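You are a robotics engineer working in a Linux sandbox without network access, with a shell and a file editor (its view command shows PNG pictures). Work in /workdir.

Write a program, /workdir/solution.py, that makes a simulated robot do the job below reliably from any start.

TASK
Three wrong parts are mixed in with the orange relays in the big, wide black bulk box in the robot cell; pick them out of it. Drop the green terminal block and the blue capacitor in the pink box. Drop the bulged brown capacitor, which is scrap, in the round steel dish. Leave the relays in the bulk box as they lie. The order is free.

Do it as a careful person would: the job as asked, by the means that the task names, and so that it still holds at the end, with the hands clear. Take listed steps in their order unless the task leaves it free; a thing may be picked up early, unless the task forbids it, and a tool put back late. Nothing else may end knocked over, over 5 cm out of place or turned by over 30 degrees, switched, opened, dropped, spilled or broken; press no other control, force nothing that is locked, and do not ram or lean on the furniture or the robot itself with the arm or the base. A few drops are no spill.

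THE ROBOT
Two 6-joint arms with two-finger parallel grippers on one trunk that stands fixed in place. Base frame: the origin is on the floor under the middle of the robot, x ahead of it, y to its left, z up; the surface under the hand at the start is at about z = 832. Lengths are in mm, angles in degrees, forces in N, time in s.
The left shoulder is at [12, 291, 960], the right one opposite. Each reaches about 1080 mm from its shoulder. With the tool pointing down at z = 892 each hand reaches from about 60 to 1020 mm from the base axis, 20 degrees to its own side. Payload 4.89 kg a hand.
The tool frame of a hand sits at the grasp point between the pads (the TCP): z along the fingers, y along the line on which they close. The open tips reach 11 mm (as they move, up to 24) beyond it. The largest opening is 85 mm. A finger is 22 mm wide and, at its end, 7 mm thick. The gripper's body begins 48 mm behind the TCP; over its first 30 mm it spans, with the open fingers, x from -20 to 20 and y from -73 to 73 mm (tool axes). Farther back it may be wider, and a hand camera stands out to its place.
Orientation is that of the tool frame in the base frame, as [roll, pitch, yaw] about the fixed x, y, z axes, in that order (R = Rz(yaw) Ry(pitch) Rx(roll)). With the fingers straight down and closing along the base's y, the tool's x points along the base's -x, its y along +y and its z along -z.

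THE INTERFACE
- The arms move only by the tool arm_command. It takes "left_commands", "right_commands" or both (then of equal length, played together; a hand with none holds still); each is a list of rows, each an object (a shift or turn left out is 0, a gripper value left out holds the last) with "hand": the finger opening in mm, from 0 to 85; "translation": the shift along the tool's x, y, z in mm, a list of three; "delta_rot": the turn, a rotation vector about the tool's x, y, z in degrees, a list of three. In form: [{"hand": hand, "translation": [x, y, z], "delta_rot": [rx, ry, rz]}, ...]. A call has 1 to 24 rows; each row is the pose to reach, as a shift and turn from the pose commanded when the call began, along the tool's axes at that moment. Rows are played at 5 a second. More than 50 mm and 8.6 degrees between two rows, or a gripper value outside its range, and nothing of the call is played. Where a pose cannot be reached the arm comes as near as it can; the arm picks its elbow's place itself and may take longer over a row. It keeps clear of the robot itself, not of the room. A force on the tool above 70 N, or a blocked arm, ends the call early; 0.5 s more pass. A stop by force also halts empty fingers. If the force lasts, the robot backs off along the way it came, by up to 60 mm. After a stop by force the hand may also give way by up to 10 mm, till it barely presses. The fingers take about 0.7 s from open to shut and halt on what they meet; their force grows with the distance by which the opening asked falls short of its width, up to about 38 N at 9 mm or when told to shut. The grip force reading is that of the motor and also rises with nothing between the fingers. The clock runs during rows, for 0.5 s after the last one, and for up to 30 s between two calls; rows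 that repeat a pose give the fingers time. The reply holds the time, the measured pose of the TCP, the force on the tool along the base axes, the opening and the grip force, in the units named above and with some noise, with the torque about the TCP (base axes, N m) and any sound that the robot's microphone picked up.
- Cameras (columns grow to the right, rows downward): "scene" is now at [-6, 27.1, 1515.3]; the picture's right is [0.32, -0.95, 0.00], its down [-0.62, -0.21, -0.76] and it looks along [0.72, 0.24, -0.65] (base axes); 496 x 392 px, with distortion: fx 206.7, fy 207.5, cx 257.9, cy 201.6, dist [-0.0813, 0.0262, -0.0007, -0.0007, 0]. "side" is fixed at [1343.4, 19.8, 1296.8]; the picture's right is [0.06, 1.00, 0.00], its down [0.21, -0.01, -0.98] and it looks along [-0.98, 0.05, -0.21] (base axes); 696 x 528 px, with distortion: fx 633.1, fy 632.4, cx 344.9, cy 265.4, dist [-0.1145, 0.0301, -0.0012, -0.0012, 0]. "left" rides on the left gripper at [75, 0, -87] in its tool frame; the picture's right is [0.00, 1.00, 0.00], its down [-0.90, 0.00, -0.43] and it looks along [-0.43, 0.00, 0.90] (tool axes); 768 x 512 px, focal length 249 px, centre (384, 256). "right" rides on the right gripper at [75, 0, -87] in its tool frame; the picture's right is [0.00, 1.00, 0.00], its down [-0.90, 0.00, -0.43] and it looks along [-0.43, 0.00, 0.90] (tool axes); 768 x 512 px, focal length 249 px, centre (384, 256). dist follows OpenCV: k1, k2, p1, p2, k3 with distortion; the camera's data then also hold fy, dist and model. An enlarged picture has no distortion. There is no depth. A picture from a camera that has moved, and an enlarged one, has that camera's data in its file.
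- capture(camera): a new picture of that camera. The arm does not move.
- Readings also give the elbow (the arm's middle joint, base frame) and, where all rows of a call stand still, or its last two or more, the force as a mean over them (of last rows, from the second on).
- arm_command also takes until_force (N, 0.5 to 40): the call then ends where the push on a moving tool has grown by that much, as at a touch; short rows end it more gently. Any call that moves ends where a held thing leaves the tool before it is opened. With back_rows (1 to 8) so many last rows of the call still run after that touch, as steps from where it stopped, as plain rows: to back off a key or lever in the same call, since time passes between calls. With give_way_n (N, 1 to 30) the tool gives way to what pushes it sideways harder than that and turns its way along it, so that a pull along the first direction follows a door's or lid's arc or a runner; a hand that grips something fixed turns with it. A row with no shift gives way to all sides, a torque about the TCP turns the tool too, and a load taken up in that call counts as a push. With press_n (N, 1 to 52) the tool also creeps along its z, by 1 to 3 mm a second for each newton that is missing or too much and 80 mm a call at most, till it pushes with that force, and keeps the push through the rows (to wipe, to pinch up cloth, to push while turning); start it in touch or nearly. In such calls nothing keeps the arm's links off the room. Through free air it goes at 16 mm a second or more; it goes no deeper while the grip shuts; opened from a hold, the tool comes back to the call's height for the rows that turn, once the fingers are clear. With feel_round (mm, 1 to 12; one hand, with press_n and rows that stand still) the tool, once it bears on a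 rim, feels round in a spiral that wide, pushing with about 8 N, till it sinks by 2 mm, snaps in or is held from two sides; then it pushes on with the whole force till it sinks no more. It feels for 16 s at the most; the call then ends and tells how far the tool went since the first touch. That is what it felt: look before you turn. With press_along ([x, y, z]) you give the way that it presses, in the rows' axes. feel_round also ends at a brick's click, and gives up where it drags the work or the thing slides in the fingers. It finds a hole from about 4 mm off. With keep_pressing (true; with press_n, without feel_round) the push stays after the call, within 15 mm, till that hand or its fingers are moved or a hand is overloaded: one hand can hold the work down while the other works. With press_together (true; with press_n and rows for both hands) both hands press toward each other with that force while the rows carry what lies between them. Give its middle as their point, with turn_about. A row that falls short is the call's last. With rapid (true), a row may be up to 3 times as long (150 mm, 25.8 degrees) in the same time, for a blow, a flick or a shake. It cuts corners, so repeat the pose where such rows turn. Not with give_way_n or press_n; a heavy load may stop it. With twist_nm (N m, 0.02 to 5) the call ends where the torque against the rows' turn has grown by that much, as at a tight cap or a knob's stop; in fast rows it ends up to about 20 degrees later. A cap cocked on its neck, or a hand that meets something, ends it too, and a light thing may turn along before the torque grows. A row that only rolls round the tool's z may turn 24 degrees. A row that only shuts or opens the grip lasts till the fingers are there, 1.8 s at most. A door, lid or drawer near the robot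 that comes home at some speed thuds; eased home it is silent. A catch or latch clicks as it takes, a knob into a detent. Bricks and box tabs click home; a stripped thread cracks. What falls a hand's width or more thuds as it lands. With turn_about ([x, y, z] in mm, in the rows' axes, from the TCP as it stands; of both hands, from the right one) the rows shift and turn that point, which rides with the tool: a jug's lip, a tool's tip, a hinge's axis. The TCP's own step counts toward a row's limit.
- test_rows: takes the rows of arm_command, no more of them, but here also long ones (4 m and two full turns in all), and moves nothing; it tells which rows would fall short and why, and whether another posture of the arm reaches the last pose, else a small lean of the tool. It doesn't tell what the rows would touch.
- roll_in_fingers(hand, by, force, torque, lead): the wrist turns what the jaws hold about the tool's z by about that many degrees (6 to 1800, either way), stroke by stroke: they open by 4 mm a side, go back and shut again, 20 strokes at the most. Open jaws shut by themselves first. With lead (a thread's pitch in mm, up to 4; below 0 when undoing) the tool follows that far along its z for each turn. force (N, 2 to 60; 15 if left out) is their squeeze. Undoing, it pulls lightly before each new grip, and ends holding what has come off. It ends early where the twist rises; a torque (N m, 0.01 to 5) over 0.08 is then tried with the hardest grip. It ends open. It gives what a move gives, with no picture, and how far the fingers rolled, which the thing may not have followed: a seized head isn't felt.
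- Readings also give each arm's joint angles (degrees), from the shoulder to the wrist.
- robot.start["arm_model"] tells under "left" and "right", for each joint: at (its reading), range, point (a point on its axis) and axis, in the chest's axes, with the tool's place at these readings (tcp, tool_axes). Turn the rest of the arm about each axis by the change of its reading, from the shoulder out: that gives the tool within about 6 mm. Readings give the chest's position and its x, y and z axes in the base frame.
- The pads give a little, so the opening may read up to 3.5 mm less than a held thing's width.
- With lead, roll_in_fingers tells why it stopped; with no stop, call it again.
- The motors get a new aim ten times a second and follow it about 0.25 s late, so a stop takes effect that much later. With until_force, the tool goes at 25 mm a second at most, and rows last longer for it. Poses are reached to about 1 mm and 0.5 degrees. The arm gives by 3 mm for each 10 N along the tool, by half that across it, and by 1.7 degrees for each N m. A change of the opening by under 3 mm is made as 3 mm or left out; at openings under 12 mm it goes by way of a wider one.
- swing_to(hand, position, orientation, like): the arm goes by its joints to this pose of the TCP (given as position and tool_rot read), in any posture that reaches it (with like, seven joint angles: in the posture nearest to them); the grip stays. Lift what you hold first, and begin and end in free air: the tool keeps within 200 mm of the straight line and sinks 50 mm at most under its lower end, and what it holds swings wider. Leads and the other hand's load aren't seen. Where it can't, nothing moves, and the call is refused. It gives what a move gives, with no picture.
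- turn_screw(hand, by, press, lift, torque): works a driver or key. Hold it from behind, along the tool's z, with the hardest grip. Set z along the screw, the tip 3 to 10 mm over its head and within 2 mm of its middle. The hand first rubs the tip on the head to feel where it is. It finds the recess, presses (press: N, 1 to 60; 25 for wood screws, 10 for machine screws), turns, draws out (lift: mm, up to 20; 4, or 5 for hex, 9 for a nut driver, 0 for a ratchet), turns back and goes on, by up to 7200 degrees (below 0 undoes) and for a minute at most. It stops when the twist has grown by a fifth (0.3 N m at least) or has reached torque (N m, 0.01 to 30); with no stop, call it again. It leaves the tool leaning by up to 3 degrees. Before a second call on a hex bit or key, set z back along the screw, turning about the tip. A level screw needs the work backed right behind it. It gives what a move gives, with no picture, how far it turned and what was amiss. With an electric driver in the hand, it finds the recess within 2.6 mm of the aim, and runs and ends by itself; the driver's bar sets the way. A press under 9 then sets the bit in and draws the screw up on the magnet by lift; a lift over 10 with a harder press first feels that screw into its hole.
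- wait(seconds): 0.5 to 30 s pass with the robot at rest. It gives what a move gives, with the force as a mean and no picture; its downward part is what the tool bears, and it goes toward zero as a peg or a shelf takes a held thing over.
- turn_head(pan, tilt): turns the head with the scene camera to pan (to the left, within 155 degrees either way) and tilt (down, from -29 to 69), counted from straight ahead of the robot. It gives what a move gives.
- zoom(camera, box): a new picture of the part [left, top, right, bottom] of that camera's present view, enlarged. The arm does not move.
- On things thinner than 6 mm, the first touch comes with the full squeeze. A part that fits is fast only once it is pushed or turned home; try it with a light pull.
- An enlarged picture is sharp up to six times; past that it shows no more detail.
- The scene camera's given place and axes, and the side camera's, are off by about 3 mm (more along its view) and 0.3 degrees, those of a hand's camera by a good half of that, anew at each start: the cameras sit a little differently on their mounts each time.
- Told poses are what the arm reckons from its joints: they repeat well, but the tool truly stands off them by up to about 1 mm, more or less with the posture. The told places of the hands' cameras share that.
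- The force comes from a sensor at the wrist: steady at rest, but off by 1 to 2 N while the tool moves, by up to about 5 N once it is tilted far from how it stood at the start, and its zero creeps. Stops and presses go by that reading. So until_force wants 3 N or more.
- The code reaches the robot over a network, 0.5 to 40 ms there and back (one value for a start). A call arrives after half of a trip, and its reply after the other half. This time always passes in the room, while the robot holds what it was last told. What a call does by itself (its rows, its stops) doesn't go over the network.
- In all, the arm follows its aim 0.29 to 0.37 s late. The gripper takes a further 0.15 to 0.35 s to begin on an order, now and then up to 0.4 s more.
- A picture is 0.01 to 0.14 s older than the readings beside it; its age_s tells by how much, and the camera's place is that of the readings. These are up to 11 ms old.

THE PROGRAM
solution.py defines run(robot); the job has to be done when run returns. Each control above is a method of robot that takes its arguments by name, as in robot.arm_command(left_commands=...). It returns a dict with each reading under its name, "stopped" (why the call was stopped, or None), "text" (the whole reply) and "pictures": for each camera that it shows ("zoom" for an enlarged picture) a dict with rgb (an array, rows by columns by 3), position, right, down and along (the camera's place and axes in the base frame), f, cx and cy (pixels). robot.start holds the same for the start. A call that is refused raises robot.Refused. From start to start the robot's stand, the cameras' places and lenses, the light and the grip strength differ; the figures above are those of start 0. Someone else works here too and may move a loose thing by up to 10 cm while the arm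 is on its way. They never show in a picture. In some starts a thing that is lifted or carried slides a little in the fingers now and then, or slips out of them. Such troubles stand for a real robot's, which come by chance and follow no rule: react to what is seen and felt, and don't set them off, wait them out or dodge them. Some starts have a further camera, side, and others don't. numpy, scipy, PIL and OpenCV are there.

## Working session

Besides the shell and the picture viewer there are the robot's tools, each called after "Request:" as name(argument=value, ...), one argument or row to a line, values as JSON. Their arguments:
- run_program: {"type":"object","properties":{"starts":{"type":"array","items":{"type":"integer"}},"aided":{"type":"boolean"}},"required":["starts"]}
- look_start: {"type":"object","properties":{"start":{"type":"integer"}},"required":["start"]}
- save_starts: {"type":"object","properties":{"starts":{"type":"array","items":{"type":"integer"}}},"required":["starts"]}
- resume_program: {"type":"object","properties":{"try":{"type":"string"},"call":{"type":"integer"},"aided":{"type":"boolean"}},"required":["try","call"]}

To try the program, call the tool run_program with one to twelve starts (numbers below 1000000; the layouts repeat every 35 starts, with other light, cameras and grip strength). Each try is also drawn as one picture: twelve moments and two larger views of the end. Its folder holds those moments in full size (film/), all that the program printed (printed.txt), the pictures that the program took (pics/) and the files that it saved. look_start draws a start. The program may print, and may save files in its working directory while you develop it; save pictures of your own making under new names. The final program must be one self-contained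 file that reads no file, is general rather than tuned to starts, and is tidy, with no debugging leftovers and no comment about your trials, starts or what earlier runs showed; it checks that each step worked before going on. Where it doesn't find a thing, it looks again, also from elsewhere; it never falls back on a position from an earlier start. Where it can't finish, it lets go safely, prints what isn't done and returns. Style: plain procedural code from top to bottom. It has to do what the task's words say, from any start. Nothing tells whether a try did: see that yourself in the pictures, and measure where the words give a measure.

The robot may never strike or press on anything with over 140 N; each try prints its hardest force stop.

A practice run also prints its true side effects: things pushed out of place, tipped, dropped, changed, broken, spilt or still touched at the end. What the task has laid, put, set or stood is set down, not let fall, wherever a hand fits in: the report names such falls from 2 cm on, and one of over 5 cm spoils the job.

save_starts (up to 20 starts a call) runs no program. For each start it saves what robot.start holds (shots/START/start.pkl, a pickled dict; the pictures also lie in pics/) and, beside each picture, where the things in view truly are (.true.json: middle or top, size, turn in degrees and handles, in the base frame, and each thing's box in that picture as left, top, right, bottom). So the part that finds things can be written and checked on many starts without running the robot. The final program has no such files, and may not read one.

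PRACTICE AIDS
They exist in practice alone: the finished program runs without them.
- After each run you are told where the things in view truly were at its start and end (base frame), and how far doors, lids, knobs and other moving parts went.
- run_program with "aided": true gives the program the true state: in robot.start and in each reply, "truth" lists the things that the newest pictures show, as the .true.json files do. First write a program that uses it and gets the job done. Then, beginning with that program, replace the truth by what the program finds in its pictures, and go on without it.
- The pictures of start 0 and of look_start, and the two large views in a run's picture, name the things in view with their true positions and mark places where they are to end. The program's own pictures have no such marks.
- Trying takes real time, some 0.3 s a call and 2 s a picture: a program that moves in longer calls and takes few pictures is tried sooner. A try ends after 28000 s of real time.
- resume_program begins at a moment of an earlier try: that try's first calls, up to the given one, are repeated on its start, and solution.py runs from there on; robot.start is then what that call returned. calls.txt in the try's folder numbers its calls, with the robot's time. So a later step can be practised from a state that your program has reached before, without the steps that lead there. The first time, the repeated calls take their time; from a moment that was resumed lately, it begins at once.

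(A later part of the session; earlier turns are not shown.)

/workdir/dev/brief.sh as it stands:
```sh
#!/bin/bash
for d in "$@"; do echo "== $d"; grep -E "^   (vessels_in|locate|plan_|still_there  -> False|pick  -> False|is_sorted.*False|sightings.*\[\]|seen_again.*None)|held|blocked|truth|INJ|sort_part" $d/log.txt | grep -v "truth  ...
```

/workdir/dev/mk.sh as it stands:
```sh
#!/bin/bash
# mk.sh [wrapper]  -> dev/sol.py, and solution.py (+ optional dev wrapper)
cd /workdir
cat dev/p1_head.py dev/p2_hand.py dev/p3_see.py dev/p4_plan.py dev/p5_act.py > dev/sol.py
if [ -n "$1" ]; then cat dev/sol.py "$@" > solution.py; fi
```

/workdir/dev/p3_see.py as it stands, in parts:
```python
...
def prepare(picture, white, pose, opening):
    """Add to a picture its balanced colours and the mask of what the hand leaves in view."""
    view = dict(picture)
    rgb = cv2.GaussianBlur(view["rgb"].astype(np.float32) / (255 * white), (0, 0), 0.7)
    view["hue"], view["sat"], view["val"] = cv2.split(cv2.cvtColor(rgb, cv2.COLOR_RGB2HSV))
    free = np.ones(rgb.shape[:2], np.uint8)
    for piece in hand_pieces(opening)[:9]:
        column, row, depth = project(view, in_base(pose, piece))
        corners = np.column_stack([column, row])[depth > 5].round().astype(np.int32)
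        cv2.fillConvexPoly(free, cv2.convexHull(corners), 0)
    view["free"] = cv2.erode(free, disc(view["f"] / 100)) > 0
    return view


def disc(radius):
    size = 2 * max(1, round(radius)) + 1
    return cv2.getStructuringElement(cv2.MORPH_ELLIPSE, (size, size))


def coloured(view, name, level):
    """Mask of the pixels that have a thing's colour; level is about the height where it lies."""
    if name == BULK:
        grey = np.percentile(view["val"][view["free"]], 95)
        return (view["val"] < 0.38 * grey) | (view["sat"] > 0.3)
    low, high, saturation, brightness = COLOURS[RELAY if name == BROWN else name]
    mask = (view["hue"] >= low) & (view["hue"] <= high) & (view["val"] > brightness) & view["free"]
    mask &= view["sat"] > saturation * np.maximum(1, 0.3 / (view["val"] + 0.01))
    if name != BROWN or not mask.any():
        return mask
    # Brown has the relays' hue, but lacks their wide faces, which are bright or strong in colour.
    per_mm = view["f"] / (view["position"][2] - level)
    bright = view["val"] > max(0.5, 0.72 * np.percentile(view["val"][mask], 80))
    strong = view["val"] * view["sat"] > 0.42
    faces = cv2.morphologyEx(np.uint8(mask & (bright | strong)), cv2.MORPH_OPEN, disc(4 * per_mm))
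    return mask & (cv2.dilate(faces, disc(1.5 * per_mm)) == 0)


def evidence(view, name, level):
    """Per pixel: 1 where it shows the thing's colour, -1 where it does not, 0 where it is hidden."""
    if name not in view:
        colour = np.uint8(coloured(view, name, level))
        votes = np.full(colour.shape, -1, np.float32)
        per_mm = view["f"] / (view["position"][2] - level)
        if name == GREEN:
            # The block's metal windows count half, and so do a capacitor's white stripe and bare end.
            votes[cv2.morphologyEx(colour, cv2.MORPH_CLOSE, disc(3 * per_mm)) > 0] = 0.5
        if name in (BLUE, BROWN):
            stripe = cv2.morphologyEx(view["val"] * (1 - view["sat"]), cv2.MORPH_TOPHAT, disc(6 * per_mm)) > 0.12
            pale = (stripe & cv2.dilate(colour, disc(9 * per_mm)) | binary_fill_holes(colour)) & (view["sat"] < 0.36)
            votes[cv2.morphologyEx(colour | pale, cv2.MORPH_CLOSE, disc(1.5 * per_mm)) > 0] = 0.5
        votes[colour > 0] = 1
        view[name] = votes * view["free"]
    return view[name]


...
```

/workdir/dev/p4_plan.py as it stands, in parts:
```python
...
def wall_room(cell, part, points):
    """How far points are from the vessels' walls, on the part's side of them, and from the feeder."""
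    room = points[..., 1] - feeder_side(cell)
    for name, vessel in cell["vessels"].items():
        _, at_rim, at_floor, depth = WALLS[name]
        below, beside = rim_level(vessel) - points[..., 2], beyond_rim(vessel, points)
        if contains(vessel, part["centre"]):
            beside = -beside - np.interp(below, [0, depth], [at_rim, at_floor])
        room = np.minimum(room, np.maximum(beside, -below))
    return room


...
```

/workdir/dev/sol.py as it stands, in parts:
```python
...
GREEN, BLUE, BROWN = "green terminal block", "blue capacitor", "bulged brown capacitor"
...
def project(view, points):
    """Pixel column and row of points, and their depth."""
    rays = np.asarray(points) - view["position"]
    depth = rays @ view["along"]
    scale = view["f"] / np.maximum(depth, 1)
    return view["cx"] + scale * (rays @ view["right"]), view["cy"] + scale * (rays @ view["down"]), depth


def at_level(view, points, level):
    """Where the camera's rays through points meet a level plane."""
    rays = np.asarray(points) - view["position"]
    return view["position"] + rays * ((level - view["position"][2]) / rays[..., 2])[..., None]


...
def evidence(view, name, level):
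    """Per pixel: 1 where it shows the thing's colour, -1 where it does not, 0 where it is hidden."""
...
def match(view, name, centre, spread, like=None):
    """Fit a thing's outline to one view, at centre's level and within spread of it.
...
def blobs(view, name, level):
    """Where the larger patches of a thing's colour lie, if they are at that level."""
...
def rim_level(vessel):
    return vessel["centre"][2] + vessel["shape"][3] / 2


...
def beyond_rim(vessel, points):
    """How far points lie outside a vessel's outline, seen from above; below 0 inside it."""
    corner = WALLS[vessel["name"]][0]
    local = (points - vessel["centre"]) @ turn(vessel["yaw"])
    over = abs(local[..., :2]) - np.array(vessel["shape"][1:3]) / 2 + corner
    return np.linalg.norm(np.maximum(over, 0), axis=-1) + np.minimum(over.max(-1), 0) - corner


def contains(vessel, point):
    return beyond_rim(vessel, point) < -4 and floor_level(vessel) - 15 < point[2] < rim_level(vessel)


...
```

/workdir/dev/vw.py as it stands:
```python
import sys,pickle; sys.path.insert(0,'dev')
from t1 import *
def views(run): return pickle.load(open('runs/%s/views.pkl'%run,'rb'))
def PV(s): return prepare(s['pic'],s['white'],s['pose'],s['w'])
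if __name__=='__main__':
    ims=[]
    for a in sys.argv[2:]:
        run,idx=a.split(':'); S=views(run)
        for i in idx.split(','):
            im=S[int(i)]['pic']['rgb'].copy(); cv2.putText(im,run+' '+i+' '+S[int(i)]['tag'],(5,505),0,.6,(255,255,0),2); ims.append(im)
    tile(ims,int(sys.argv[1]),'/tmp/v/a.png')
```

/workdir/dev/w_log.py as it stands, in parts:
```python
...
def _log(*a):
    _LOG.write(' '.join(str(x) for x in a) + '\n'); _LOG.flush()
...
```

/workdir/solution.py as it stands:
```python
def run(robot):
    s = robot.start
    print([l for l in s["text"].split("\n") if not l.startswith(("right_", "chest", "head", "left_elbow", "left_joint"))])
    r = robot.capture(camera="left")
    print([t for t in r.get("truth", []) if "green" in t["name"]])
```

```bash
cd /workdir && python3 - <<'E'
p='dev/p4_plan.py'; s=open(p).read()
old=s[s.index("        below, beside = rim_level(vessel)"):s.index("        room = np.minimum(room, np.maximum(beside, -below))")]
s=s.replace(old,'''        below = rim_level(vessel) - points[..., 2]
        beside = beyond_rim(vessel, points) + np.interp(below, [0, depth], [0, at_floor - at_rim])
        if contains(vessel, part["centre"]):
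            beside = -beside - at_rim
''')
open(p,'w').write(s)
E
dev/mk.sh dev/w_log.py
cat > dev/w_drop2.py <<'E'

# fault injection: each part is lost once, in motion, on its way to the vessel
_deliver, _INJ = deliver, {'done': set(), 'arm': None}
class _Dropper:
    def __init__(s, r): s.r = r; s.start = r.start; s.Refused = r.Refused
    def __getattr__(s, k): return getattr(s.r, k)
    def arm_command(s, **kw):
        if _INJ['arm'] is None: return s.r.arm_command(**kw)
        f, _INJ['arm'] = _INJ['arm'], None
        rows = kw['left_commands']; k = int(f * len(rows))
        r = s.r.arm_command(left_commands=[dict(x, hand=32.0) if i >= k else x for i, x in enumerate(rows)])
        _log('   INJ drop in row', k, 'of', len(rows))
        return dict(r, stopped='the held thing left the tool')
def deliver(cell, name):
    if 'rng' not in _INJ:
        _INJ['rng'] = np.random.default_rng(int(cell['robot'].start['pictures']['left']['rgb'].sum())); cell['robot'] = _Dropper(cell['robot'])
    if name not in _INJ['done']:
        _INJ['done'].add(name); _INJ['arm'] = _INJ['rng'].uniform(0.05, 0.75)
    return _deliver(cell, name)
E
grep -n -B1 "INJ" runs/018_start57/log.txt | cut -c1-90; grep -n "sort_part\|#1[0-9][0-9] t" runs/018_start57/log.txt | grep -B1 "sort_part \['bulge" | cut -c1-100
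```

```text
35-    #22 t50 3 rows  [ 722.4   17.4 1077.   -49.3    0.     0. ] w 8.4 0.0 F [0.0, -0.8,
36:   INJ drop at [ 722.4   17.4 1077.   -49.3    0.     0. ]
--
139-    #78 t161 3 rows  [ 689.5   10.  1076.5    0.5   -0.     0. ] w 7.6 0.0 F [0.6, -0.
140:   INJ drop at [ 689.5   10.  1076.5    0.5   -0.     0. ]
--
196-    #106 t219 3 rows  [ 650.3  -99.8 1076.7   -0.8    7.4   -0. ] w 8.0 0.1 F [0.1, -0
197:   INJ drop at [ 650.3  -99.8 1076.7   -0.8    7.4   -0. ]
262:    #142 t290 4 rows  [ 692.8   51.  1076.9   -0.4    0.     0.1] w 85.2 0.1 F [-0.6, -0.2, -0.2
267:   sort_part ['bulge'] -> True (193.8s)
```

Request:
resume_program(
  try="018_start57",
  call=142,
  aided=true,
)

```text
start 57: the program ran to its end; ended at 424 s after 65 calls; force stops 0; side effects: none; picture: runs/025_start57/film.png
truly, at the start (base frame, mm): green terminal block middle [680.0, -120.0, 946.0], turned 90.0 degrees; pink antistatic box middle [758.0, 178.0, 988.0], turned 90.0 degrees; blue capacitor middle [634.0, -160.0, 949.0], turned 90.0 degrees; bulged brown capacitor middle [689.0, -185.0, 949.0], turned 90.0 degrees; steel dish middle [620.0, 50.0, 969.0], turned 90.0 degrees; orange relay middle [600.0, -255.0, 947.0], turned 171.0 degrees; orange relay middle [661.0, -259.0, 947.0], turned -113.0 degrees; orange relay middle [698.0, -252.0, 947.0], turned -75.0 degrees; orange relay middle [595.0, -93.0, 947.0], turned 4.0 degrees; black bulk box middle [700.0, -175.0, 978.0], turned 90.0 degrees; orange relay middle [723.0, -232.0, 947.0], turned 96.0 degrees; orange relay middle [751.0, -259.0, 947.0], turned -11.0 degrees; orange relay middle [754.0, -221.0, 947.0], turned -98.0 degrees; orange relay middle [743.0, -130.0, 947.0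], turned -89.0 degrees; orange relay middle [790.0, -259.0, 947.0], turned 150.0 degrees
truly, at the end (base frame, mm): green terminal block middle [791.0, 178.0, 970.0], turned -180.0 degrees; pink antistatic box middle [758.0, 178.0, 988.0], turned 90.0 degrees; blue capacitor middle [772.0, 178.0, 974.0], turned 180.0 degrees; bulged brown capacitor middle [602.0, 45.0, 957.0], turned -150.0 degrees; steel dish middle [620.0, 50.0, 969.0], turned 90.0 degrees; orange relay middle [592.0, -99.0, 947.0], turned 0.0 degrees; orange relay middle [737.0, -94.0, 947.0], turned -152.0 degrees; narrow white tray middle [870.0, 100.0, 953.0], turned 90.0 degrees; orange relay middle [742.0, -134.0, 947.0], turned -88.0 degrees; orange relay middle [793.0, -106.0, 947.0], turned 149.0 degrees; black bulk box middle [700.0, -180.0, 978.0], turned 91.0 degrees; orange relay middle [790.0, -154.0, 947.0], turned 178.0 degrees; white frame tray middle [870.0, 335.0, 954.0], turned 90.0 degrees; orange relay middle [785.0, -201.0, 947.0], turned -112.0 degrees; orange relay middle [754.0, -225.0, 947.0], turned -97.0 degrees; orange relay middle [724.0, -236.0, 947.0], turned 97.0 degrees
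All three parts are sorted.
```

```bash
cd /workdir && W=170 dev/brief.sh runs/025_start57 | tail -14; grep -A9 "plan_grasp" runs/025_start57/log.txt | head -12 | cut -c1-170
```

```text
== runs/025_start57
 vessels_in -> {<black [ 696.1 -172.5 981.6] yaw 0 fit 0.84 seen 1.00 err [-3.9 2.5 3.6]>, <steel [617.5 51. 971.1] yaw 0 fit 0.86 seen 0.00 err [-2.5 1. 2.1]>, <pink [75
 locate ['green'] -> [<green [771.4 177.6 974.1] yaw 1 fit 0.83 seen 1.00 err [-0.6 -0.4 2.1]>, .] (39.4s)
 sort_part ['green'] -> True (39.4s)
 locate ['blue '] -> [<blue [676. -48.1 948.5] yaw -10 fit 0.67 seen 1.00 err [0. 1.9 3.5]>, .] (23.9s)
 plan_grasp -> None (5.5s)
 plan_slide -> [[674.6 -31.6 978.5 -30. -28. -42. ], [-23.4 9.1 0. ]] (4.6s)
 locate ['blue '] -> [<blue [653.5 -48.5 948.3] yaw -6 fit 0.73 seen 1.00 err [-0.5 0.5 3.3]>, .] (26.3s)
 plan_grasp -> [[654.7 -38.4 963.6 83.5 -2. -17.9], 42.0, 28] (5.5s)
 look 18 deliver<sort_part
 sort_part ['blue '] -> True (171.5s)
 locate ['bulge'] -> [<bulge [600.2 44.9 955.7] yaw -56 fit 0.86 seen 1.00 err [-1.8 -0.1 -1.3]>, .] (24.0s)
 sort_part ['bulge'] -> True (24.0s)
   plan_grasp  -> None (5.5s)
   plan_slide  -> [[674.6 -31.6 978.5 -30.  -28.  -42. ], [-23.4   9.1   0. ]] (4.6s)
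    #27 t350 16 rows  [ 740.5   67.2 1076.7  -30.   -27.8  -42. ] w 0.0 33.3 F [-0.3, 1.6, -1.2]  
    #28 t355 5 rows feel [ 696.2    0.8 1010.1  -30.1  -27.9  -42. ] w 0.0 32.8 F [0.1, 1.6, -1.0]  
    look 12 feel_down<slide
   still_there  -> True (0.0s)
    #30 t358 3 rows feel [670.  -38.8 972.7 -30.1 -27.9 -42. ] w 0.0 33.1 F [-0.4, 1.5, -0.4] stopped in row 3 (left hand): the force on the tool changed by as much as wa
    #31 t359 1 rows  [670.  -38.8 972.6 -30.2 -28.  -42.2] w 0.0 32.6 F [-0.8, 1.3, 3.6]  
    #32 t361 2 rows feel [648.1 -28.6 972.6 -29.9 -28.  -42.2] w 0.0 32.5 F [3.7, 1.2, 6.0]  
    #33 t363 7 rows  [ 716.6   75.  1073.3  -29.7  -28.   -41.8] w 0.0 33.0 F [-0.4, 0.8, -1.2]  
--
   plan_grasp  -> [[654.7 -38.4 963.6  83.5  -2.  -17.9], 42.0, 28] (5.5s)
```

```bash
cd /workdir && dev/mk.sh dev/w_log.py dev/w_drop2.py
```

```text
(no output)
```

Request:
run_program(
  starts=[105,106,107,108,109,110,111,112,113,114],
  aided=true,
)

```text
start 105: the program ran to its end; ended at 496 s after 265 calls; force stops 0; side effects: none; picture: runs/026_start105/film.png
truly, at the start (base frame, mm): green terminal block middle [680.0, -70.0, 946.0], turned 90.0 degrees; pink antistatic box middle [758.0, 228.0, 988.0], turned 90.0 degrees; blue capacitor middle [634.0, -110.0, 949.0], turned 90.0 degrees; bulged brown capacitor middle [689.0, -135.0, 949.0], turned 90.0 degrees; steel dish middle [620.0, 100.0, 969.0], turned 90.0 degrees; orange relay middle [600.0, -205.0, 947.0], turned 171.0 degrees; orange relay middle [661.0, -209.0, 947.0], turned -113.0 degrees; orange relay middle [595.0, -43.0, 947.0], turned 4.0 degrees; orange relay middle [698.0, -202.0, 947.0], turned -75.0 degrees; black bulk box middle [700.0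, -125.0, 978.0], turned 90.0 degrees
truly, at the end (base frame, mm): green terminal block middle [797.0, 228.0, 973.0], turned -90.0 degrees; pink antistatic box middle [758.0, 228.0, 988.0], turned 90.0 degrees; blue capacitor middle [781.0, 228.0, 973.0], turned 8.0 degrees; bulged brown capacitor middle [665.0, 61.0, 945.0], turned -92.0 degrees; steel dish middle [620.0, 101.0, 969.0], turned 90.0 degrees; white frame tray middle [870.0, 385.0, 954.0], turned 90.0 degrees; narrow white tray middle [870.0, 150.0, 953.0], turned 90.0 degrees; orange relay middle [741.0, -43.0, 947.0], turned -155.0 degrees; orange relay middle [794.0, -53.0, 947.0], turned 148.0 degrees; white stacking tray middle [875.0, 677.0, 986.0], turned 90.0 degrees; white stacking tray middle [875.0, 676.0, 972.0], turned 90.0 degrees; orange relay middle [743.0, -80.0, 947.0], turned -89.0 degrees
Not done: the bulged brown capacitor is not seen in the steel dish.

start 106: the program ran to its end; ended at 376 s after 193 calls; force stops 0; side effects: none; picture: runs/026_start106/film.png
truly, at the start (base frame, mm): green terminal block middle [730.0, -170.0, 946.0], turned 90.0 degrees; pink antistatic box middle [808.0, 128.0, 988.0], turned 90.0 degrees; blue capacitor middle [684.0, -210.0, 949.0], turned 90.0 degrees; bulged brown capacitor middle [739.0, -235.0, 949.0], turned 90.0 degrees; steel dish middle [670.0, 0.0, 969.0], turned 90.0 degrees
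truly, at the end (base frame, mm): green terminal block middle [825.0, 130.0, 972.0], turned -176.0 degrees; pink antistatic box middle [808.0, 128.0, 988.0], turned 90.0 degrees; blue capacitor middle [784.0, 130.0, 984.0], turned 125.0 degrees; bulged brown capacitor middle [686.0, 3.0, 962.0], turned -15.0 degrees; steel dish middle [670.0, 0.0, 969.0], turned 90.0 degrees; white frame tray middle [920.0, 285.0, 954.0], turned 91.0 degrees; narrow white tray middle [920.0, 50.0, 953.0], turned 90.0 degrees; orange relay middle [789.0, -139.0, 947.0], turned -152.0 degrees; orange relay middle [844.0, -153.0, 947.0], turned 148.0 degrees; white stacking tray middle [925.0, 577.0, 986.0], turned 90.0 degrees; orange relay middle [793.0, -180.0, 947.0], turned -89.0 degrees; white stacking tray middle [925.0, 576.0, 972.0], turned 90.0 degrees; orange relay middle [646.0, -143.0, 947.0], turned 4.0 degrees
Not done: the bulged brown capacitor is not seen in the steel dish.

start 107: the program ran to its end; ended at 288 s after 151 calls; force stops 0; side effects: none; picture: runs/026_start107/film.png
truly, at the start (base frame, mm): green terminal block middle [680.0, -120.0, 946.0], turned 90.0 degrees; pink antistatic box middle [758.0, 178.0, 988.0], turned 90.0 degrees; blue capacitor middle [634.0, -160.0, 949.0], turned 90.0 degrees; bulged brown capacitor middle [689.0, -185.0, 949.0], turned 90.0 degrees; steel dish middle [620.0, 50.0, 969.0], turned 90.0 degrees; orange relay middle [600.0, -255.0, 947.0], turned 171.0 degrees; orange relay middle [595.0, -93.0, 947.0], turned 4.0 degrees; orange relay middle [661.0, -259.0, 947.0], turned -113.0 degrees
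truly, at the end (base frame, mm): green terminal block middle [791.0, 177.0, 970.0], turned 0.0 degrees; pink antistatic box middle [758.0, 178.0, 988.0], turned 90.0 degrees; blue capacitor middle [771.0, 178.0, 974.0], turned -1.0 degrees; bulged brown capacitor middle [619.0, 48.0, 962.0], turned -49.0 degrees; steel dish middle [620.0, 50.0, 969.0], turned 90.0 degrees; orange relay middle [739.0, -90.0, 947.0], turned -152.0 degrees; orange relay middle [596.0, -93.0, 947.0], turned 4.0 degrees; narrow white tray middle [870.0, 100.0, 953.0], turned 90.0 degrees; orange relay middle [794.0, -103.0, 947.0], turned 148.0 degrees; orange relay middle [743.0, -130.0, 947.0], turned -89.0 degrees; black bulk box middle [700.0, -175.0, 978.0], turned 90.0 degrees; orange relay middle [790.0, -151.0, 947.0], turned 177.0 degrees; orange relay middle [785.0, -197.0, 947.0], turned -112.0 degrees; orange relay middle [754.0, -221.0, 947.0], turned -98.0 degrees; orange relay middle [724.0, -232.0, 947.0], turned 96.0 degrees; orange relay middle [805.0, -229.0, 947.0], turned 64.0 degrees
All three parts are sorted.

start 108: the program ran to its end; ended at 324 s after 174 calls; force stops 0; side effects: none; picture: runs/026_start108/film.png
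truly, at the start (base frame, mm): green terminal block middle [680.0, -70.0, 946.0], turned 90.0 degrees; pink antistatic box middle [758.0, 228.0, 988.0], turned 90.0 degrees; blue capacitor middle [634.0, -110.0, 949.0], turned 90.0 degrees; bulged brown capacitor middle [689.0, -135.0, 949.0], turned 90.0 degrees; steel dish middle [620.0, 100.0, 969.0], turned 90.0 degrees; orange relay middle [595.0, -43.0, 947.0], turned 4.0 degrees; orange relay middle [600.0, -205.0, 947.0], turned 171.0 degrees
truly, at the end (base frame, mm): green terminal block middle [773.0, 227.0, 972.0], turned 0.0 degrees; pink antistatic box middle [758.0, 228.0, 988.0], turned 90.0 degrees; blue capacitor middle [731.0, 226.0, 979.0], turned 111.0 degrees; bulged brown capacitor middle [705.0, 31.0, 950.0], turned -19.0 degrees; steel dish middle [620.0, 100.0, 969.0], turned 90.0 degrees; white frame tray middle [870.0, 385.0, 954.0], turned 90.0 degrees; narrow white tray middle [870.0, 150.0, 953.0], turned 90.0 degrees; orange relay middle [739.0, -40.0, 947.0], turned -152.0 degrees; orange relay middle [794.0, -53.0, 947.0], turned 148.0 degrees; white stacking tray middle [875.0, 677.0, 986.0], turned 90.0 degrees; white stacking tray middle [875.0, 676.0, 972.0], turned 90.0 degrees; orange relay middle [596.0, -42.0, 947.0], turned 4.0 degrees
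Not done: the bulged brown capacitor is not seen in the steel dish.

start 109: the program ran to its end; ended at 374 s after 185 calls; force stops 0; side effects: none; picture: runs/026_start109/film.png
truly, at the start (base frame, mm): green terminal block middle [730.0, -170.0, 946.0], turned 90.0 degrees; pink antistatic box middle [808.0, 128.0, 988.0], turned 90.0 degrees; blue capacitor middle [684.0, -210.0, 949.0], turned 90.0 degrees; bulged brown capacitor middle [739.0, -235.0, 949.0], turned 90.0 degrees; steel dish middle [670.0, 0.0, 969.0], turned 90.0 degrees; orange relay middle [645.0, -143.0, 947.0], turned 4.0 degrees; orange relay middle [650.0, -305.0, 947.0], turned 171.0 degrees; orange relay middle [711.0, -309.0, 947.0], turned -113.0 degrees; black bulk box middle [750.0, -225.0, 978.0], turned 90.0 degrees
truly, at the end (base frame, mm): green terminal block middle [823.0, 127.0, 977.0], turned 175.0 degrees; pink antistatic box middle [808.0, 128.0, 988.0], turned 90.0 degrees; blue capacitor middle [787.0, 128.0, 978.0], turned 84.0 degrees; bulged brown capacitor middle [671.0, -1.0, 957.0], turned 90.0 degrees; steel dish middle [670.0, 0.0, 969.0], turned 90.0 degrees; orange relay middle [790.0, -140.0, 947.0], turned -152.0 degrees; orange relay middle [646.0, -143.0, 947.0], turned 4.0 degrees; narrow white tray middle [920.0, 50.0, 953.0], turned 90.0 degrees; orange relay middle [845.0, -153.0, 947.0], turned 148.0 degrees; orange relay middle [794.0, -181.0, 947.0], turned -89.0 degrees; black bulk box middle [751.0, -226.0, 978.0], turned 90.0 degrees; orange relay middle [841.0, -202.0, 947.0], turned 177.0 degrees; orange relay middle [836.0, -248.0, 947.0], turned -112.0 degrees; orange relay middle [805.0, -272.0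, 947.0], turned -98.0 degrees; orange relay middle [774.0, -283.0, 947.0], turned 96.0 degrees; orange relay middle [856.0, -280.0, 947.0], turned 64.0 degrees
All three parts are sorted.

start 110: the program ran to its end; ended at 453 s after 254 calls; force stops 0; side effects: none; picture: runs/026_start110/film.png
truly, at the start (base frame, mm): green terminal block middle [680.0, -120.0, 946.0], turned 90.0 degrees; pink antistatic box middle [758.0, 178.0, 988.0], turned 90.0 degrees; blue capacitor middle [634.0, -160.0, 949.0], turned 90.0 degrees; bulged brown capacitor middle [689.0, -185.0, 949.0], turned 90.0 degrees; steel dish middle [620.0, 50.0, 969.0], turned 90.0 degrees; orange relay middle [600.0, -254.0, 947.0], turned 171.0 degrees; orange relay middle [596.0, -92.0, 947.0], turned 4.0 degrees; orange relay middle [661.0, -258.0, 947.0], turned -113.0 degrees; black bulk box middle [700.0, -175.0, 978.0], turned 90.0 degrees; orange relay middle [698.0, -252.0, 947.0], turned -75.0 degrees; orange relay middle [724.0, -232.0, 947.0], turned 96.0 degrees; orange relay middle [743.0, -130.0, 947.0], turned -89.0 degrees; orange relay middle [739.0, -89.0, 947.0], turned -152.0 degrees; orange relay middle [754.0, -221.0, 947.0], turned -98.0 degrees; orange relay middle [751.0, -258.0, 947.0], turned -11.0 degrees
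truly, at the end (base frame, mm): green terminal block middle [795.0, 177.0, 970.0], turned 92.0 degrees; pink antistatic box middle [759.0, 178.0, 988.0], turned 93.0 degrees; blue capacitor middle [777.0, 176.0, 974.0], turned -178.0 degrees; bulged brown capacitor middle [621.0, 49.0, 957.0], turned 179.0 degrees; steel dish middle [620.0, 50.0, 969.0], turned 90.0 degrees; orange relay middle [739.0, -89.0, 947.0], turned -152.0 degrees; orange relay middle [593.0, -93.0, 947.0], turned 3.0 degrees; orange relay middle [794.0, -103.0, 947.0], turned 148.0 degrees; orange relay middle [743.0, -130.0, 947.0], turned -89.0 degrees; narrow white tray middle [882.0, 104.0, 953.0], turned 92.0 degrees; black bulk box middle [700.0, -175.0, 978.0], turned 90.0 degrees; orange relay middle [790.0, -151.0, 947.0], turned 177.0 degrees; orange relay middle [785.0, -197.0, 947.0], turned -112.0 degrees; orange relay middle [754.0, -221.0, 947.0], turned -98.0 degrees; orange relay middle [724.0, -232.0, 947.0], turned 96.0 degrees; orange relay middle [805.0, -229.0, 947.0], turned 64.0 degrees
All three parts are sorted.

start 111: the program ran to its end; ended at 774 s after 439 calls; force stops 0; side effects: none; picture: runs/026_start111/film.png
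truly, at the start (base frame, mm): green terminal block middle [680.0, -70.0, 946.0], turned 90.0 degrees; pink antistatic box middle [758.0, 228.0, 988.0], turned 90.0 degrees; blue capacitor middle [634.0, -110.0, 949.0], turned 90.0 degrees; bulged brown capacitor middle [689.0, -135.0, 949.0], turned 90.0 degrees; steel dish middle [620.0, 100.0, 969.0], turned 90.0 degrees
truly, at the end (base frame, mm): green terminal block middle [772.0, 226.0, 972.0], turned 91.0 degrees; pink antistatic box middle [758.0, 227.0, 988.0], turned 90.0 degrees; blue capacitor middle [732.0, 190.0, 978.0], turned -50.0 degrees; bulged brown capacitor middle [473.0, 50.0, 846.0], turned 30.0 degrees; steel dish middle [620.0, 100.0, 969.0], turned 90.0 degrees; white frame tray middle [870.0, 385.0, 954.0], turned 90.0 degrees; narrow white tray middle [868.0, 148.0, 953.0], turned 91.0 degrees; orange relay middle [739.0, -40.0, 947.0], turned -152.0 degrees; orange relay middle [794.0, -53.0, 947.0], turned 148.0 degrees; white stacking tray middle [875.0, 677.0, 986.0], turned 90.0 degrees; orange relay middle [595.0, -43.0, 947.0], turned 4.0 degrees; white stacking tray middle [875.0, 676.0, 972.0], turned 90.0 degrees; orange relay middle [743.0, -80.0, 947.0], turned -89.0 degrees
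Not done: the bulged brown capacitor is not seen in the steel dish.

start 112: the program ran to its end; ended at 324 s after 162 calls; force stops 0; side effects: none; picture: runs/026_start112/film.png
truly, at the start (base frame, mm): green terminal block middle [730.0, -170.0, 946.0], turned 90.0 degrees; pink antistatic box middle [808.0, 128.0, 988.0], turned 90.0 degrees; blue capacitor middle [684.0, -210.0, 949.0], turned 90.0 degrees; bulged brown capacitor middle [739.0, -235.0, 949.0], turned 90.0 degrees; steel dish middle [670.0, 0.0, 969.0], turned 90.0 degrees; orange relay middle [646.0, -142.0, 947.0], turned 4.0 degrees
truly, at the end (base frame, mm): green terminal block middle [883.0, 73.0, 972.0], turned -91.0 degrees; pink antistatic box middle [866.0, 74.0, 984.0], turned 94.0 degrees; blue capacitor middle [852.0, 73.0, 973.0], turned 95.0 degrees; bulged brown capacitor middle [676.0, 3.0, 957.0], turned -90.0 degrees; steel dish middle [670.0, 0.0, 969.0], turned 90.0 degrees; orange relay middle [789.0, -139.0, 947.0], turned -152.0 degrees; orange relay middle [646.0, -143.0, 947.0], turned 4.0 degrees; narrow white tray middle [920.0, 50.0, 953.0], turned 90.0 degrees; orange relay middle [844.0, -153.0, 947.0], turned 148.0 degrees; orange relay middle [793.0, -180.0, 947.0], turned -89.0 degrees; black bulk box middle [750.0, -225.0, 978.0], turned 90.0 degrees; orange relay middle [840.0, -201.0, 947.0], turned 177.0 degrees; orange relay middle [837.0, -249.0, 947.0], turned -110.0 degrees; orange relay middle [804.0, -271.0, 947.0], turned -98.0 degrees; orange relay middle [774.0, -282.0, 947.0], turned 96.0 degrees; orange relay middle [855.0, -279.0, 947.0], turned 64.0 degrees
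All three parts are sorted.

start 113: the program ran to its end; ended at 334 s after 190 calls; force stops 0; side effects: none; picture: runs/026_start113/film.png
truly, at the start (base frame, mm): green terminal block middle [680.0, -120.0, 946.0], turned 90.0 degrees; pink antistatic box middle [758.0, 178.0, 988.0], turned 90.0 degrees; blue capacitor middle [634.0, -160.0, 949.0], turned 90.0 degrees; bulged brown capacitor middle [689.0, -185.0, 949.0], turned 90.0 degrees; steel dish middle [620.0, 50.0, 969.0], turned 90.0 degrees
truly, at the end (base frame, mm): green terminal block middle [793.0, 178.0, 970.0], turned 90.0 degrees; pink antistatic box middle [758.0, 178.0, 988.0], turned 90.0 degrees; blue capacitor middle [774.0, 178.0, 974.0], turned 0.0 degrees; bulged brown capacitor middle [619.0, 49.0, 957.0], turned 2.0 degrees; steel dish middle [620.0, 50.0, 969.0], turned 90.0 degrees; orange relay middle [739.0, -90.0, 947.0], turned -152.0 degrees; orange relay middle [794.0, -103.0, 947.0], turned 148.0 degrees; narrow white tray middle [872.0, 100.0, 953.0], turned 90.0 degrees; orange relay middle [743.0, -130.0, 947.0], turned -89.0 degrees; black bulk box middle [700.0, -175.0, 978.0], turned 90.0 degrees; orange relay middle [790.0, -151.0, 947.0], turned 177.0 degrees; orange relay middle [785.0, -197.0, 947.0], turned -112.0 degrees; orange relay middle [754.0, -221.0, 947.0], turned -98.0 degrees; orange relay middle [723.0, -232.0, 947.0], turned 96.0 degrees; orange relay middle [805.0, -229.0, 947.0], turned 64.0 degrees; orange relay middle [698.0, -252.0, 947.0], turned -75.0 degrees
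All three parts are sorted.

start 114: the program ran to its end; ended at 370 s after 187 calls; force stops 0; side effects: none; picture: runs/026_start114/film.png
truly, at the start (base frame, mm): green terminal block middle [680.0, -70.0, 946.0], turned 90.0 degrees; pink antistatic box middle [758.0, 228.0, 988.0], turned 90.0 degrees; blue capacitor middle [634.0, -110.0, 949.0], turned 90.0 degrees; bulged brown capacitor middle [689.0, -135.0, 949.0], turned 90.0 degrees; steel dish middle [620.0, 100.0, 969.0], turned 90.0 degrees; orange relay middle [600.0, -204.0, 947.0], turned 171.0 degrees; orange relay middle [596.0, -42.0, 947.0], turned 4.0 degrees; orange relay middle [661.0, -208.0, 947.0], turned -113.0 degrees; black bulk box middle [700.0, -125.0, 978.0], turned 90.0 degrees; orange relay middle [698.0, -202.0, 947.0], turned -75.0 degrees; orange relay middle [724.0, -182.0, 947.0], turned 96.0 degrees; orange relay middle [751.0, -208.0, 947.0], turned -11.0 degrees; orange relay middle [754.0, -171.0, 947.0], turned -98.0 degrees; orange relay middle [743.0, -80.0, 947.0], turned -89.0 degrees; orange relay middle [739.0, -39.0, 947.0], turned -152.0 degrees
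truly, at the end (base frame, mm): green terminal block middle [775.0, 226.0, 972.0], turned -178.0 degrees; pink antistatic box middle [759.0, 228.0, 988.0], turned 92.0 degrees; blue capacitor middle [744.0, 226.0, 977.0], turned -67.0 degrees; bulged brown capacitor middle [621.0, 100.0, 957.0], turned -179.0 degrees; steel dish middle [620.0, 100.0, 969.0], turned 90.0 degrees; orange relay middle [739.0, -39.0, 947.0], turned -152.0 degrees; orange relay middle [596.0, -42.0, 947.0], turned 4.0 degrees; orange relay middle [794.0, -52.0, 947.0], turned 148.0 degrees; narrow white tray middle [870.0, 150.0, 953.0], turned 90.0 degrees; orange relay middle [743.0, -80.0, 947.0], turned -89.0 degrees; black bulk box middle [700.0, -125.0, 978.0], turned 90.0 degrees; orange relay middle [790.0, -101.0, 947.0], turned 177.0 degrees; orange relay middle [785.0, -147.0, 947.0], turned -112.0 degrees; orange relay middle [754.0, -171.0, 947.0], turned -98.0 degrees; orange relay middle [724.0, -182.0, 947.0], turned 96.0 degrees; orange relay middle [805.0, -179.0, 947.0], turned 64.0 degrees
All three parts are sorted.
```

```bash
cd /workdir && for s in 105 106 108 111; do W=150 dev/brief.sh runs/026_start$s | awk '/sort_part .*blue.*True/{f=1} f||/==/' | grep -v "sightings\|truth" | sed -e 's/ ([0-9.]*s)//' -e "s/\['[a-z ]*'\] //" -e 's/<bulge//' | uniq -c | head -16; done; grep -n -B7 -A2 "truth pink" runs/026_start112/log.txt | sed -e "s/('[a-z]*', [0-9, ]*) //g" -e 's/  */ /g' | cut -c1-150 | head -24
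```

```text
      1 == runs/026_start105
      1  sort_part -> True
      1  locate -> [ [ 691.5 -134.2 948.2] yaw -1 fit 0.90 seen 1.00 err [ 2.5 0.8 -0.8]>, .]
      1  plan_grasp -> [[ 689.9 -134.2 963.4 -1. 6. -0.1], 32.0, 18]
      1  INJ drop in row 5 of 10
      1  is_sorted -> False
      1  locate -> None
      1  sort_part -> False
      1  locate -> None
      1  sort_part -> False
      1 == runs/026_start106
      1  sort_part -> True
      1  locate -> [ [ 739.4 -234.1 948.7] yaw -1 fit 0.92 seen 1.00 err [ 0.4 0.9 -0.3]>, .]
      1  plan_grasp -> [[ 737.5 -234.1 965.3 -181. 24. -0.4], 32.0, 18]
      1  INJ drop in row 1 of 24
      1  is_sorted -> False
      1  locate -> [ [ 679.9 -219. 953.7] yaw 5 fit 0.96 seen 1.00 err [-1.1 1. -0.3]>, .]
      1  plan_grasp -> [[ 678.6 -218.1 965.7 5. 6.4 -4.5], 34.0, 18]
      1  still_there -> False
      1  pick -> False
      1  locate -> [ [ 679.5 -219.5 953.7] yaw 5 fit 0.94 seen 1.00 err [-1.5 0.5 -0.3]>, .]
      1  plan_grasp -> [[ 679.4 -219.8 965.3 71. -7.8 -22.7], 32.0, 18]
      1  is_sorted -> False
      1  locate -> None
      1  sort_part -> False
      1  locate -> None
      1 == runs/026_start108
      1  sort_part -> True
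      1  locate -> [ [ 690. -135.8 949.1] yaw -1 fit 0.90 seen 1.00 err [ 1. -0.8 0.1]>, .]
      1  plan_grasp -> [[ 688.5 -135.8 964.3 -1. 6. -0.1], 32.0, 18]
      1  INJ drop in row 7 of 10
      1  is_sorted -> False
      1  locate -> None
      1  sort_part -> False
      1  locate -> None
      1  sort_part -> False
      1 == runs/026_start111
      1  sort_part -> True
      1  locate -> [ [ 691.5 -134.5 948.6] yaw -1 fit 0.88 seen 1.00 err [ 2.5 0.5 -0.4]>, .]
      1  plan_grasp -> [[ 689.9 -134.4 963.8 -1. 6. -0.1], 32.0, 18]
      1  INJ drop in row 6 of 10
      1  is_sorted -> False
      1  locate -> [ [566.6 47.8 935.3] yaw -15 fit 0.92 seen 1.00 err [ 0.6 0.8 -9.7]>, .]
      1  plan_grasp -> [[559.5 48.2 951.3 -3. 24. -1.3], 38.0, 18]
      1  pick -> False
      1  locate -> [ [566.6 48.3 936.2] yaw -18 fit 0.90 seen 1.00 err [ 0.6 1.3 -8.8]>, .]
      1  plan_grasp -> [[565. 43.6 949.2 72. 0. 0. ], 42.0, 28]
      1  pick -> False
      1  locate -> [ [566.7 48.1 935.3] yaw -15 fit 0.92 seen 1.00 err [ 0.7 1.1 -9.7]>, .]
      1  plan_grasp -> [[559.6 48.4 951.3 -3. 24. -1.3], 38.0, 18]
      1  pick -> False
      1  locate -> [ [566.5 48. 936.2] yaw -15 fit 0.92 seen 1.00 err [ 0.5 1. -8.8]>, .]
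```

```bash
cd /workdir && grep -n "pink \|<pink\|INJ\|truth" runs/026_start112/log.txt | sed -e "s/('[a-z]*', [0-9, ]*) //g" -e 's/  */ /g' | grep -o "^[0-9]*: [a-zA-Z_]* \|<pink[^>]*>\|INJ.*\|truth.*" | paste -sd' ' | cut -c1-1500; echo; awk '/INJ drop in row 6/{f=1} f' runs/026_start111/log.txt | grep -A9 "plan_grasp" | sed -n 1,11p | cut -c1-130;  W=130 dev/brief.sh runs/026_start111 | awk '/sort_part .*blue.*True/{f=1} f' | grep "locate" | sed -e 's/.*<bulge//' | tail -16 | cut -c1-75 | paste -sd' ' | tr -s ' ' | sed 's/yaw[^e]*een[^e]*err//g'; for s in 105 108; do grep "look \|glimpses" runs/026_start$s/log.txt | tail -48 | grep -A1 "is_sorted" | head -4 | cut -c1-100; done
```

```text
7: sightings  <pink [802.3 129.7 984.5] yaw -91 fit 0.96 seen 1.00 err [-5.7 1.7 -3.5]> 8: vessels_in  <pink [802.3 129.7 984.5] yaw -91 fit 0.96 seen 1.00 err [-5.7 1.7 -3.5]> 34: INJ  37: truth  38: truth  39: truth  40: truth  42: seen_again  <pink [872.3 65.2 984.5] yaw -86 fit 0.98 seen 0.78 err [ 6.3 -8.8 0.5]> 47: seen_again  <pink [861.4 76.1 984.5] yaw -85 fit 0.95 seen 0.95 err [-4.6 2.1 0.5]> 57: truth  58: truth  59: truth  60: truth  64: truth  65: truth  66: truth  67: truth  95: seen_again  <pink [862.3 75.2 984.5] yaw -85 fit 0.91 seen 0.86 err [-3.7 1.2 0.5]> 104: seen_again  <pink [866.9 72.4 984.5] yaw -86 fit 0.95 seen 0.97 err [ 0.9 -1.6 0.5]> 134: INJ  138: seen_again  <pink [868.7 75.2 984.5] yaw -86 fit 0.94 seen 0.97 err [2.7 1.2 0.5]> 143: seen_again  <pink [865. 77. 984.5] yaw -84 fit 0.94 seen 0.82 err [-1. 3. 0.5]> 180: seen_again  <pink [861.4 75.2 984.5] yaw -85 fit 0.78 seen 0.68 err [-4.6 1.2 0.5]> 189: seen_again  <pink [867.8 72.4 984.5] yaw -86 fit 0.91 seen 0.96 err [ 1.8 -1.6 0.5]> 219: INJ 

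   plan_grasp  -> [[559.5  48.2 951.3  -3.   24.   -1.3], 38.0, 18] (1.4s)
    #223 t396 9 rows  [ 505.2   51.5 1072.4   -3.1   24.2   -0.9] w 38.0 0.0 F [-0.7, 0.4, -0.4]  
    #224 t401 4 rows feel [545.2  48.3 983.1  -2.9  24.1  -1.3] w 38.0 0.1 F [-0.3, 0.2, -0.2]  
    look 79 feel_down<pick
   still_there  -> True (0.0s)
    #226 t403 2 rows feel [552.   48.1 969.2  -2.9  24.1  -1.3] w 38.0 0.0 F [-0.6, 0.0, 0.5] stopped in row 2 (left hand): the fo
    #227 t404 5 rows  [ 505.4   50.9 1072.6   -2.9   23.7   -1.5] w 38.0 0.1 F [-0.5, -0.2, -0.8]  
   pick  -> False (14.7s)
   viewing_pose  -> [ 638.9  -48.1 1182.6   90.     0.    -0. ] (0.2s)
    #228 t408 17 rows  [ 638.8  -48.8 1183.1   89.9   -0.    -0.2] w 85.2 0.1 F [0.1, 0.3, 0.2]  
--
 [566.6 47.8 935.3]  [ 0.6 0.8 -9.7]>, .] (17 [566.6 48.3 936.2]  [ 0.6 1.3 -8.8]>, .] (17 [566.7 48.1 935.3]  [ 0.7 1.1 -9.7]>, .] (16 [566.5 48. 936.2]  [ 0.5 1. -8.8]>, .] (17.5 [566.8 48.4 935.2]  [ 0.8 1.4 -9.8]>, .] (15 [566.7 47.9 936.3]  [ 0.7 1.9 -8.7]>, .] (14 [542.9 50.3 936.2]  [ 0.9 0.3 -8.8]>, .] (33. [543.3 51.1 935.2]  [ 1.3 1.1 -9.8]>, .] (21.6 [542.3 50.8 935.6]  [ 0.3 0.8 -9.4]>, .] (21. locate ['green'] -> [<green [750.5 126.2 958.8] yaw 19 fit 0.87 seen 1.00 locate ['green'] -> [<green [740.1 121.2 957.6] yaw 19 fit 0.88 seen 1.00 [543.2 50.6 933.5]  [ 1.2 0.6 -11.5]>, .] (24 [543.3 50.7 935.3]  [ 1.3 0.7 -9.7]>, .] (24. [543. 51.1 935.3]  [ 1. 1.1 -9.7]>, .] (22.0s [542.8 50.6 936.1]  [-0.2 0.6 -8.9]>, .] (22. locate ['bulge'] -> None (53.7s)
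    look 38 look_at<is_sorted
   glimpses ['bulge'] -> [<bulge ('drum', 18, 18, 28) [702.   29.9 954.1] yaw 1 fit 0.58 seen 1.00 e
    look 39 look_at<is_sorted
   glimpses ['bulge'] -> [] (0.3s)
```

```bash
cd /workdir && cat > dev/t28.py <<'E'
# crops round the true part in the last search views: picture over evidence
import sys; sys.path.insert(0,'dev')
from vw import *
name=BROWN; rows=[]
for a in sys.argv[1:]:
    run,lo,hi=a.split(':'); S=views(run); top=[];bot=[]
    for j in range(int(lo),int(hi)):
        s=S[j]; t=np.array([t for t in s['truth'] if t['name']==name][0]['centre'],float); v=PV(s)
        u,w,_=project(v,t); e=evidence(v,name,949)
        if not(0<u<768 and 0<w<512): continue
        M=np.float32([[1.5,0,75-1.5*u],[0,1.5,75-1.5*w]])
        im=cv2.warpAffine(v['rgb'],M,(150,150)); m=match(v,name,at_level(v,t,949),14)
        cv2.putText(im,'%d %s'%(j,s['tag'][8:14]),(2,12),0,.45,(255,255,0),1); top.append(im)
        b=cv2.warpAffine(np.uint8(np.dstack([(e+1)*127]*3)),M,(150,150)); cv2.putText(b,'%.2f %d'%(m['fit'],any(np.linalg.norm(p[:2]-m['centre'][:2])<20 for p in blobs(v,name,949))),(2,12),0,.45,(255,255,0),1); bot.append(b)
    top=(top+[0*top[0]]*10)[:10]; bot=(bot+[0*bot[0]]*10)[:10]; rows+=[np.hstack(top),np.hstack(bot)]
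cv2.imwrite('/tmp/v/a.png',np.vstack(rows)[...,::-1])
E
for s in 105 106 108; do awk '/sort_part .*blue.*True/{f=1} f' runs/026_start$s/log.txt | grep "look .*is_sorted" | awk '{print $2}' | paste -sd' '; done
```

```text
50 51
33 34 44 45
38 39
```

```bash
cd /workdir && python3 dev/t28.py 026_start105:50:62 026_start106:44:56 026_start108:38:50 026_start111:77:81 && python3 - <<'E'
import sys; sys.path.insert(0,'/workdir/dev')
from vw import *
a=cv2.imread('/tmp/v/a.png'); S=views('026_start111')
b=np.hstack([cv2.resize(S[j]['pic']['rgb'],(500,333),interpolation=cv2.INTER_AREA) for j in (77,78,79)])[...,::-1]
cv2.imwrite('/tmp/v/a.png',np.vstack([a[:900],b]))
E
```

```text
(no output)
```

View /tmp/v/a.png

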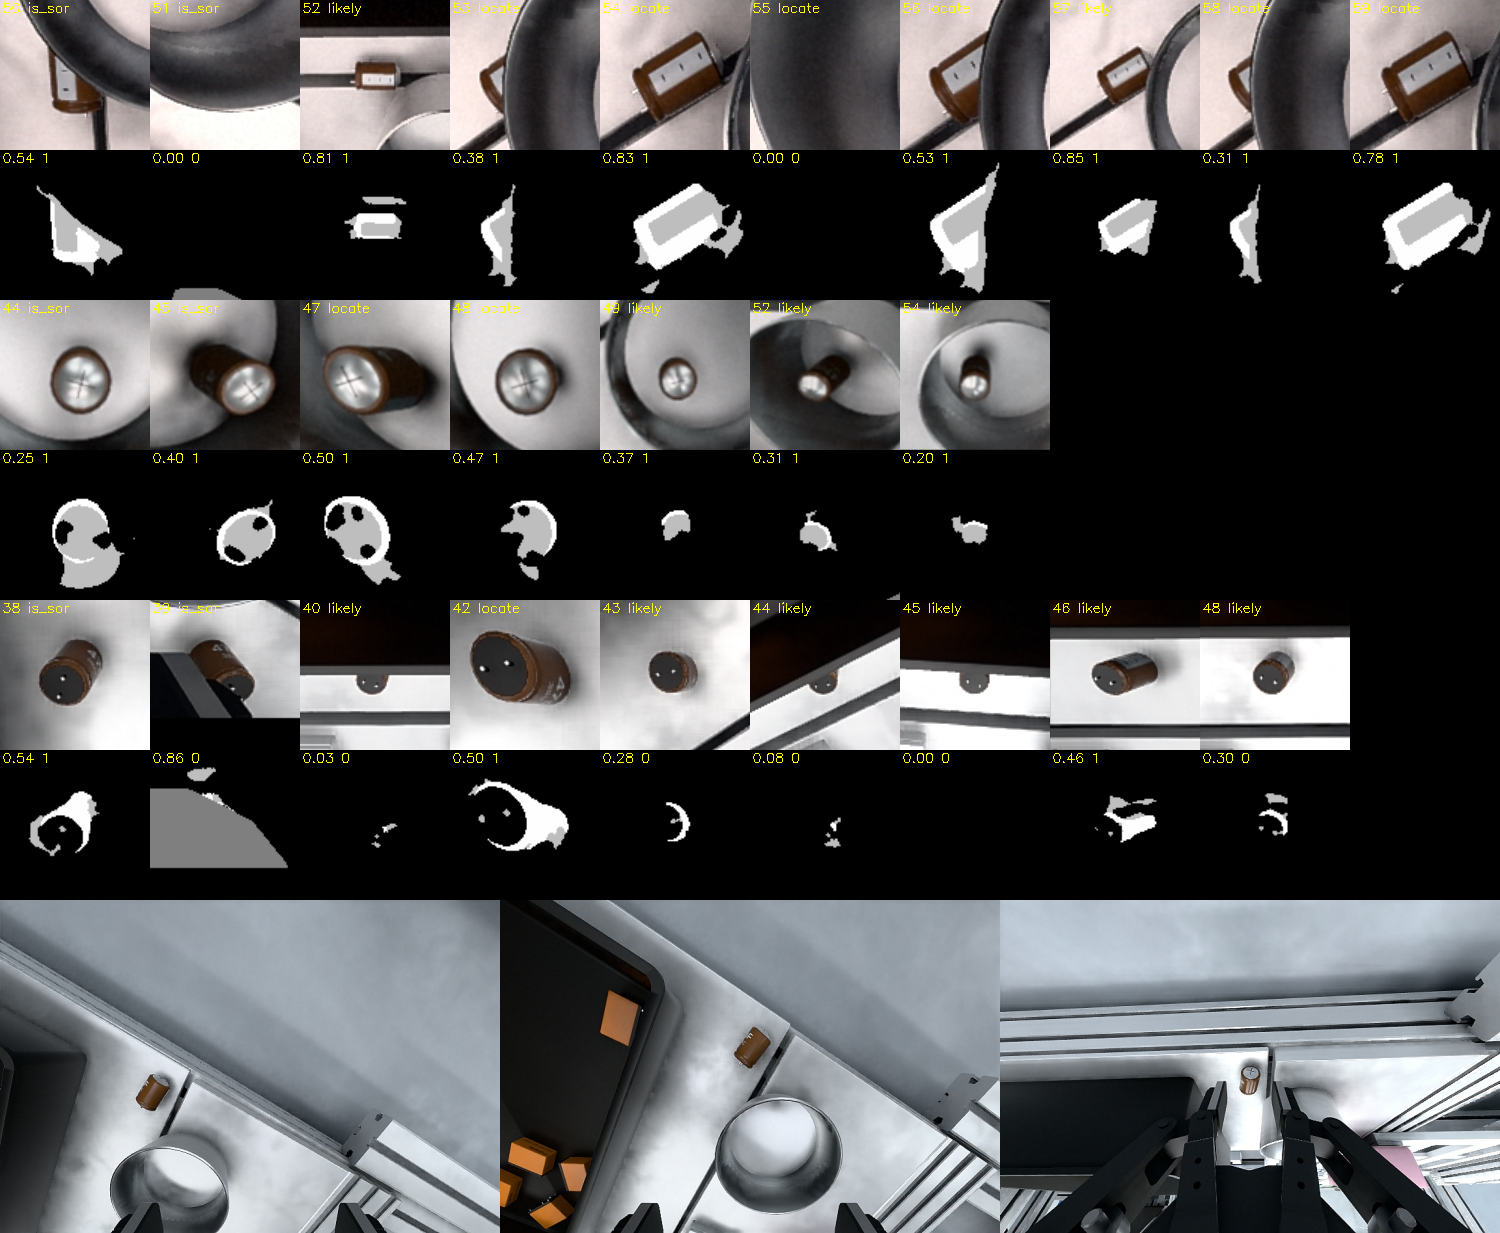

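```bash
cd /workdir && cp dev/p3_see.py /tmp/p3_old.py && python3 - <<'E'
p='dev/p3_see.py'; s=open(p).read()
s=s.replace('''    free = np.ones(rgb.shape[:2], np.uint8)
''','''    view["white"] = rgb.min(2)
    free = np.ones(rgb.shape[:2], np.uint8)
''')
old=s[s.index('    mask = (view["hue"] >= low)'):s.index('    if name != BROWN or not mask.any():')]
s=s.replace(old,'''    # Faint colour in the dark is grain or a reflection in the black box, except on a bright ground.
    clear = (view["val"] > brightness) & (view["sat"] * (view["val"] + 0.01) > 0.3 * saturation)
    clear |= dark_on_bright(view, level)
    mask = (view["hue"] >= low) & (view["hue"] <= high) & (view["sat"] > saturation) & clear & view["free"]
''')
s=s.replace('''def coloured(view, name, level):''','''def dark_on_bright(view, level):
    """Mask of the pixels that are much darker than the ground round them."""
    size = round(50 * view["f"] / (view["position"][2] - level))
    return view["white"] < cv2.blur(view["white"], (size, size)) - 0.3


def coloured(view, name, level):''')
old=s[s.index('            stripe = cv2.morphologyEx('):s.index('        votes[colour > 0] = 1')]
s=s.replace(old,'''            stripe = cv2.morphologyEx(view["white"], cv2.MORPH_TOPHAT, disc(6 * per_mm)) > 0.12
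            bare = (stripe | dark_on_bright(view, level)) & cv2.dilate(colour, disc(9 * per_mm))
            bare = (bare | binary_fill_holes(colour)) & (view["sat"] < 0.36)
            votes[cv2.morphologyEx(colour | bare, cv2.MORPH_CLOSE, disc(1.5 * per_mm)) > 0] = 0.5
''')
open(p,'w').write(s)
E
dev/mk.sh; python3 dev/t28.py 026_start105:50:62 026_start106:44:56 026_start108:38:50
```

```text
(no output)
```

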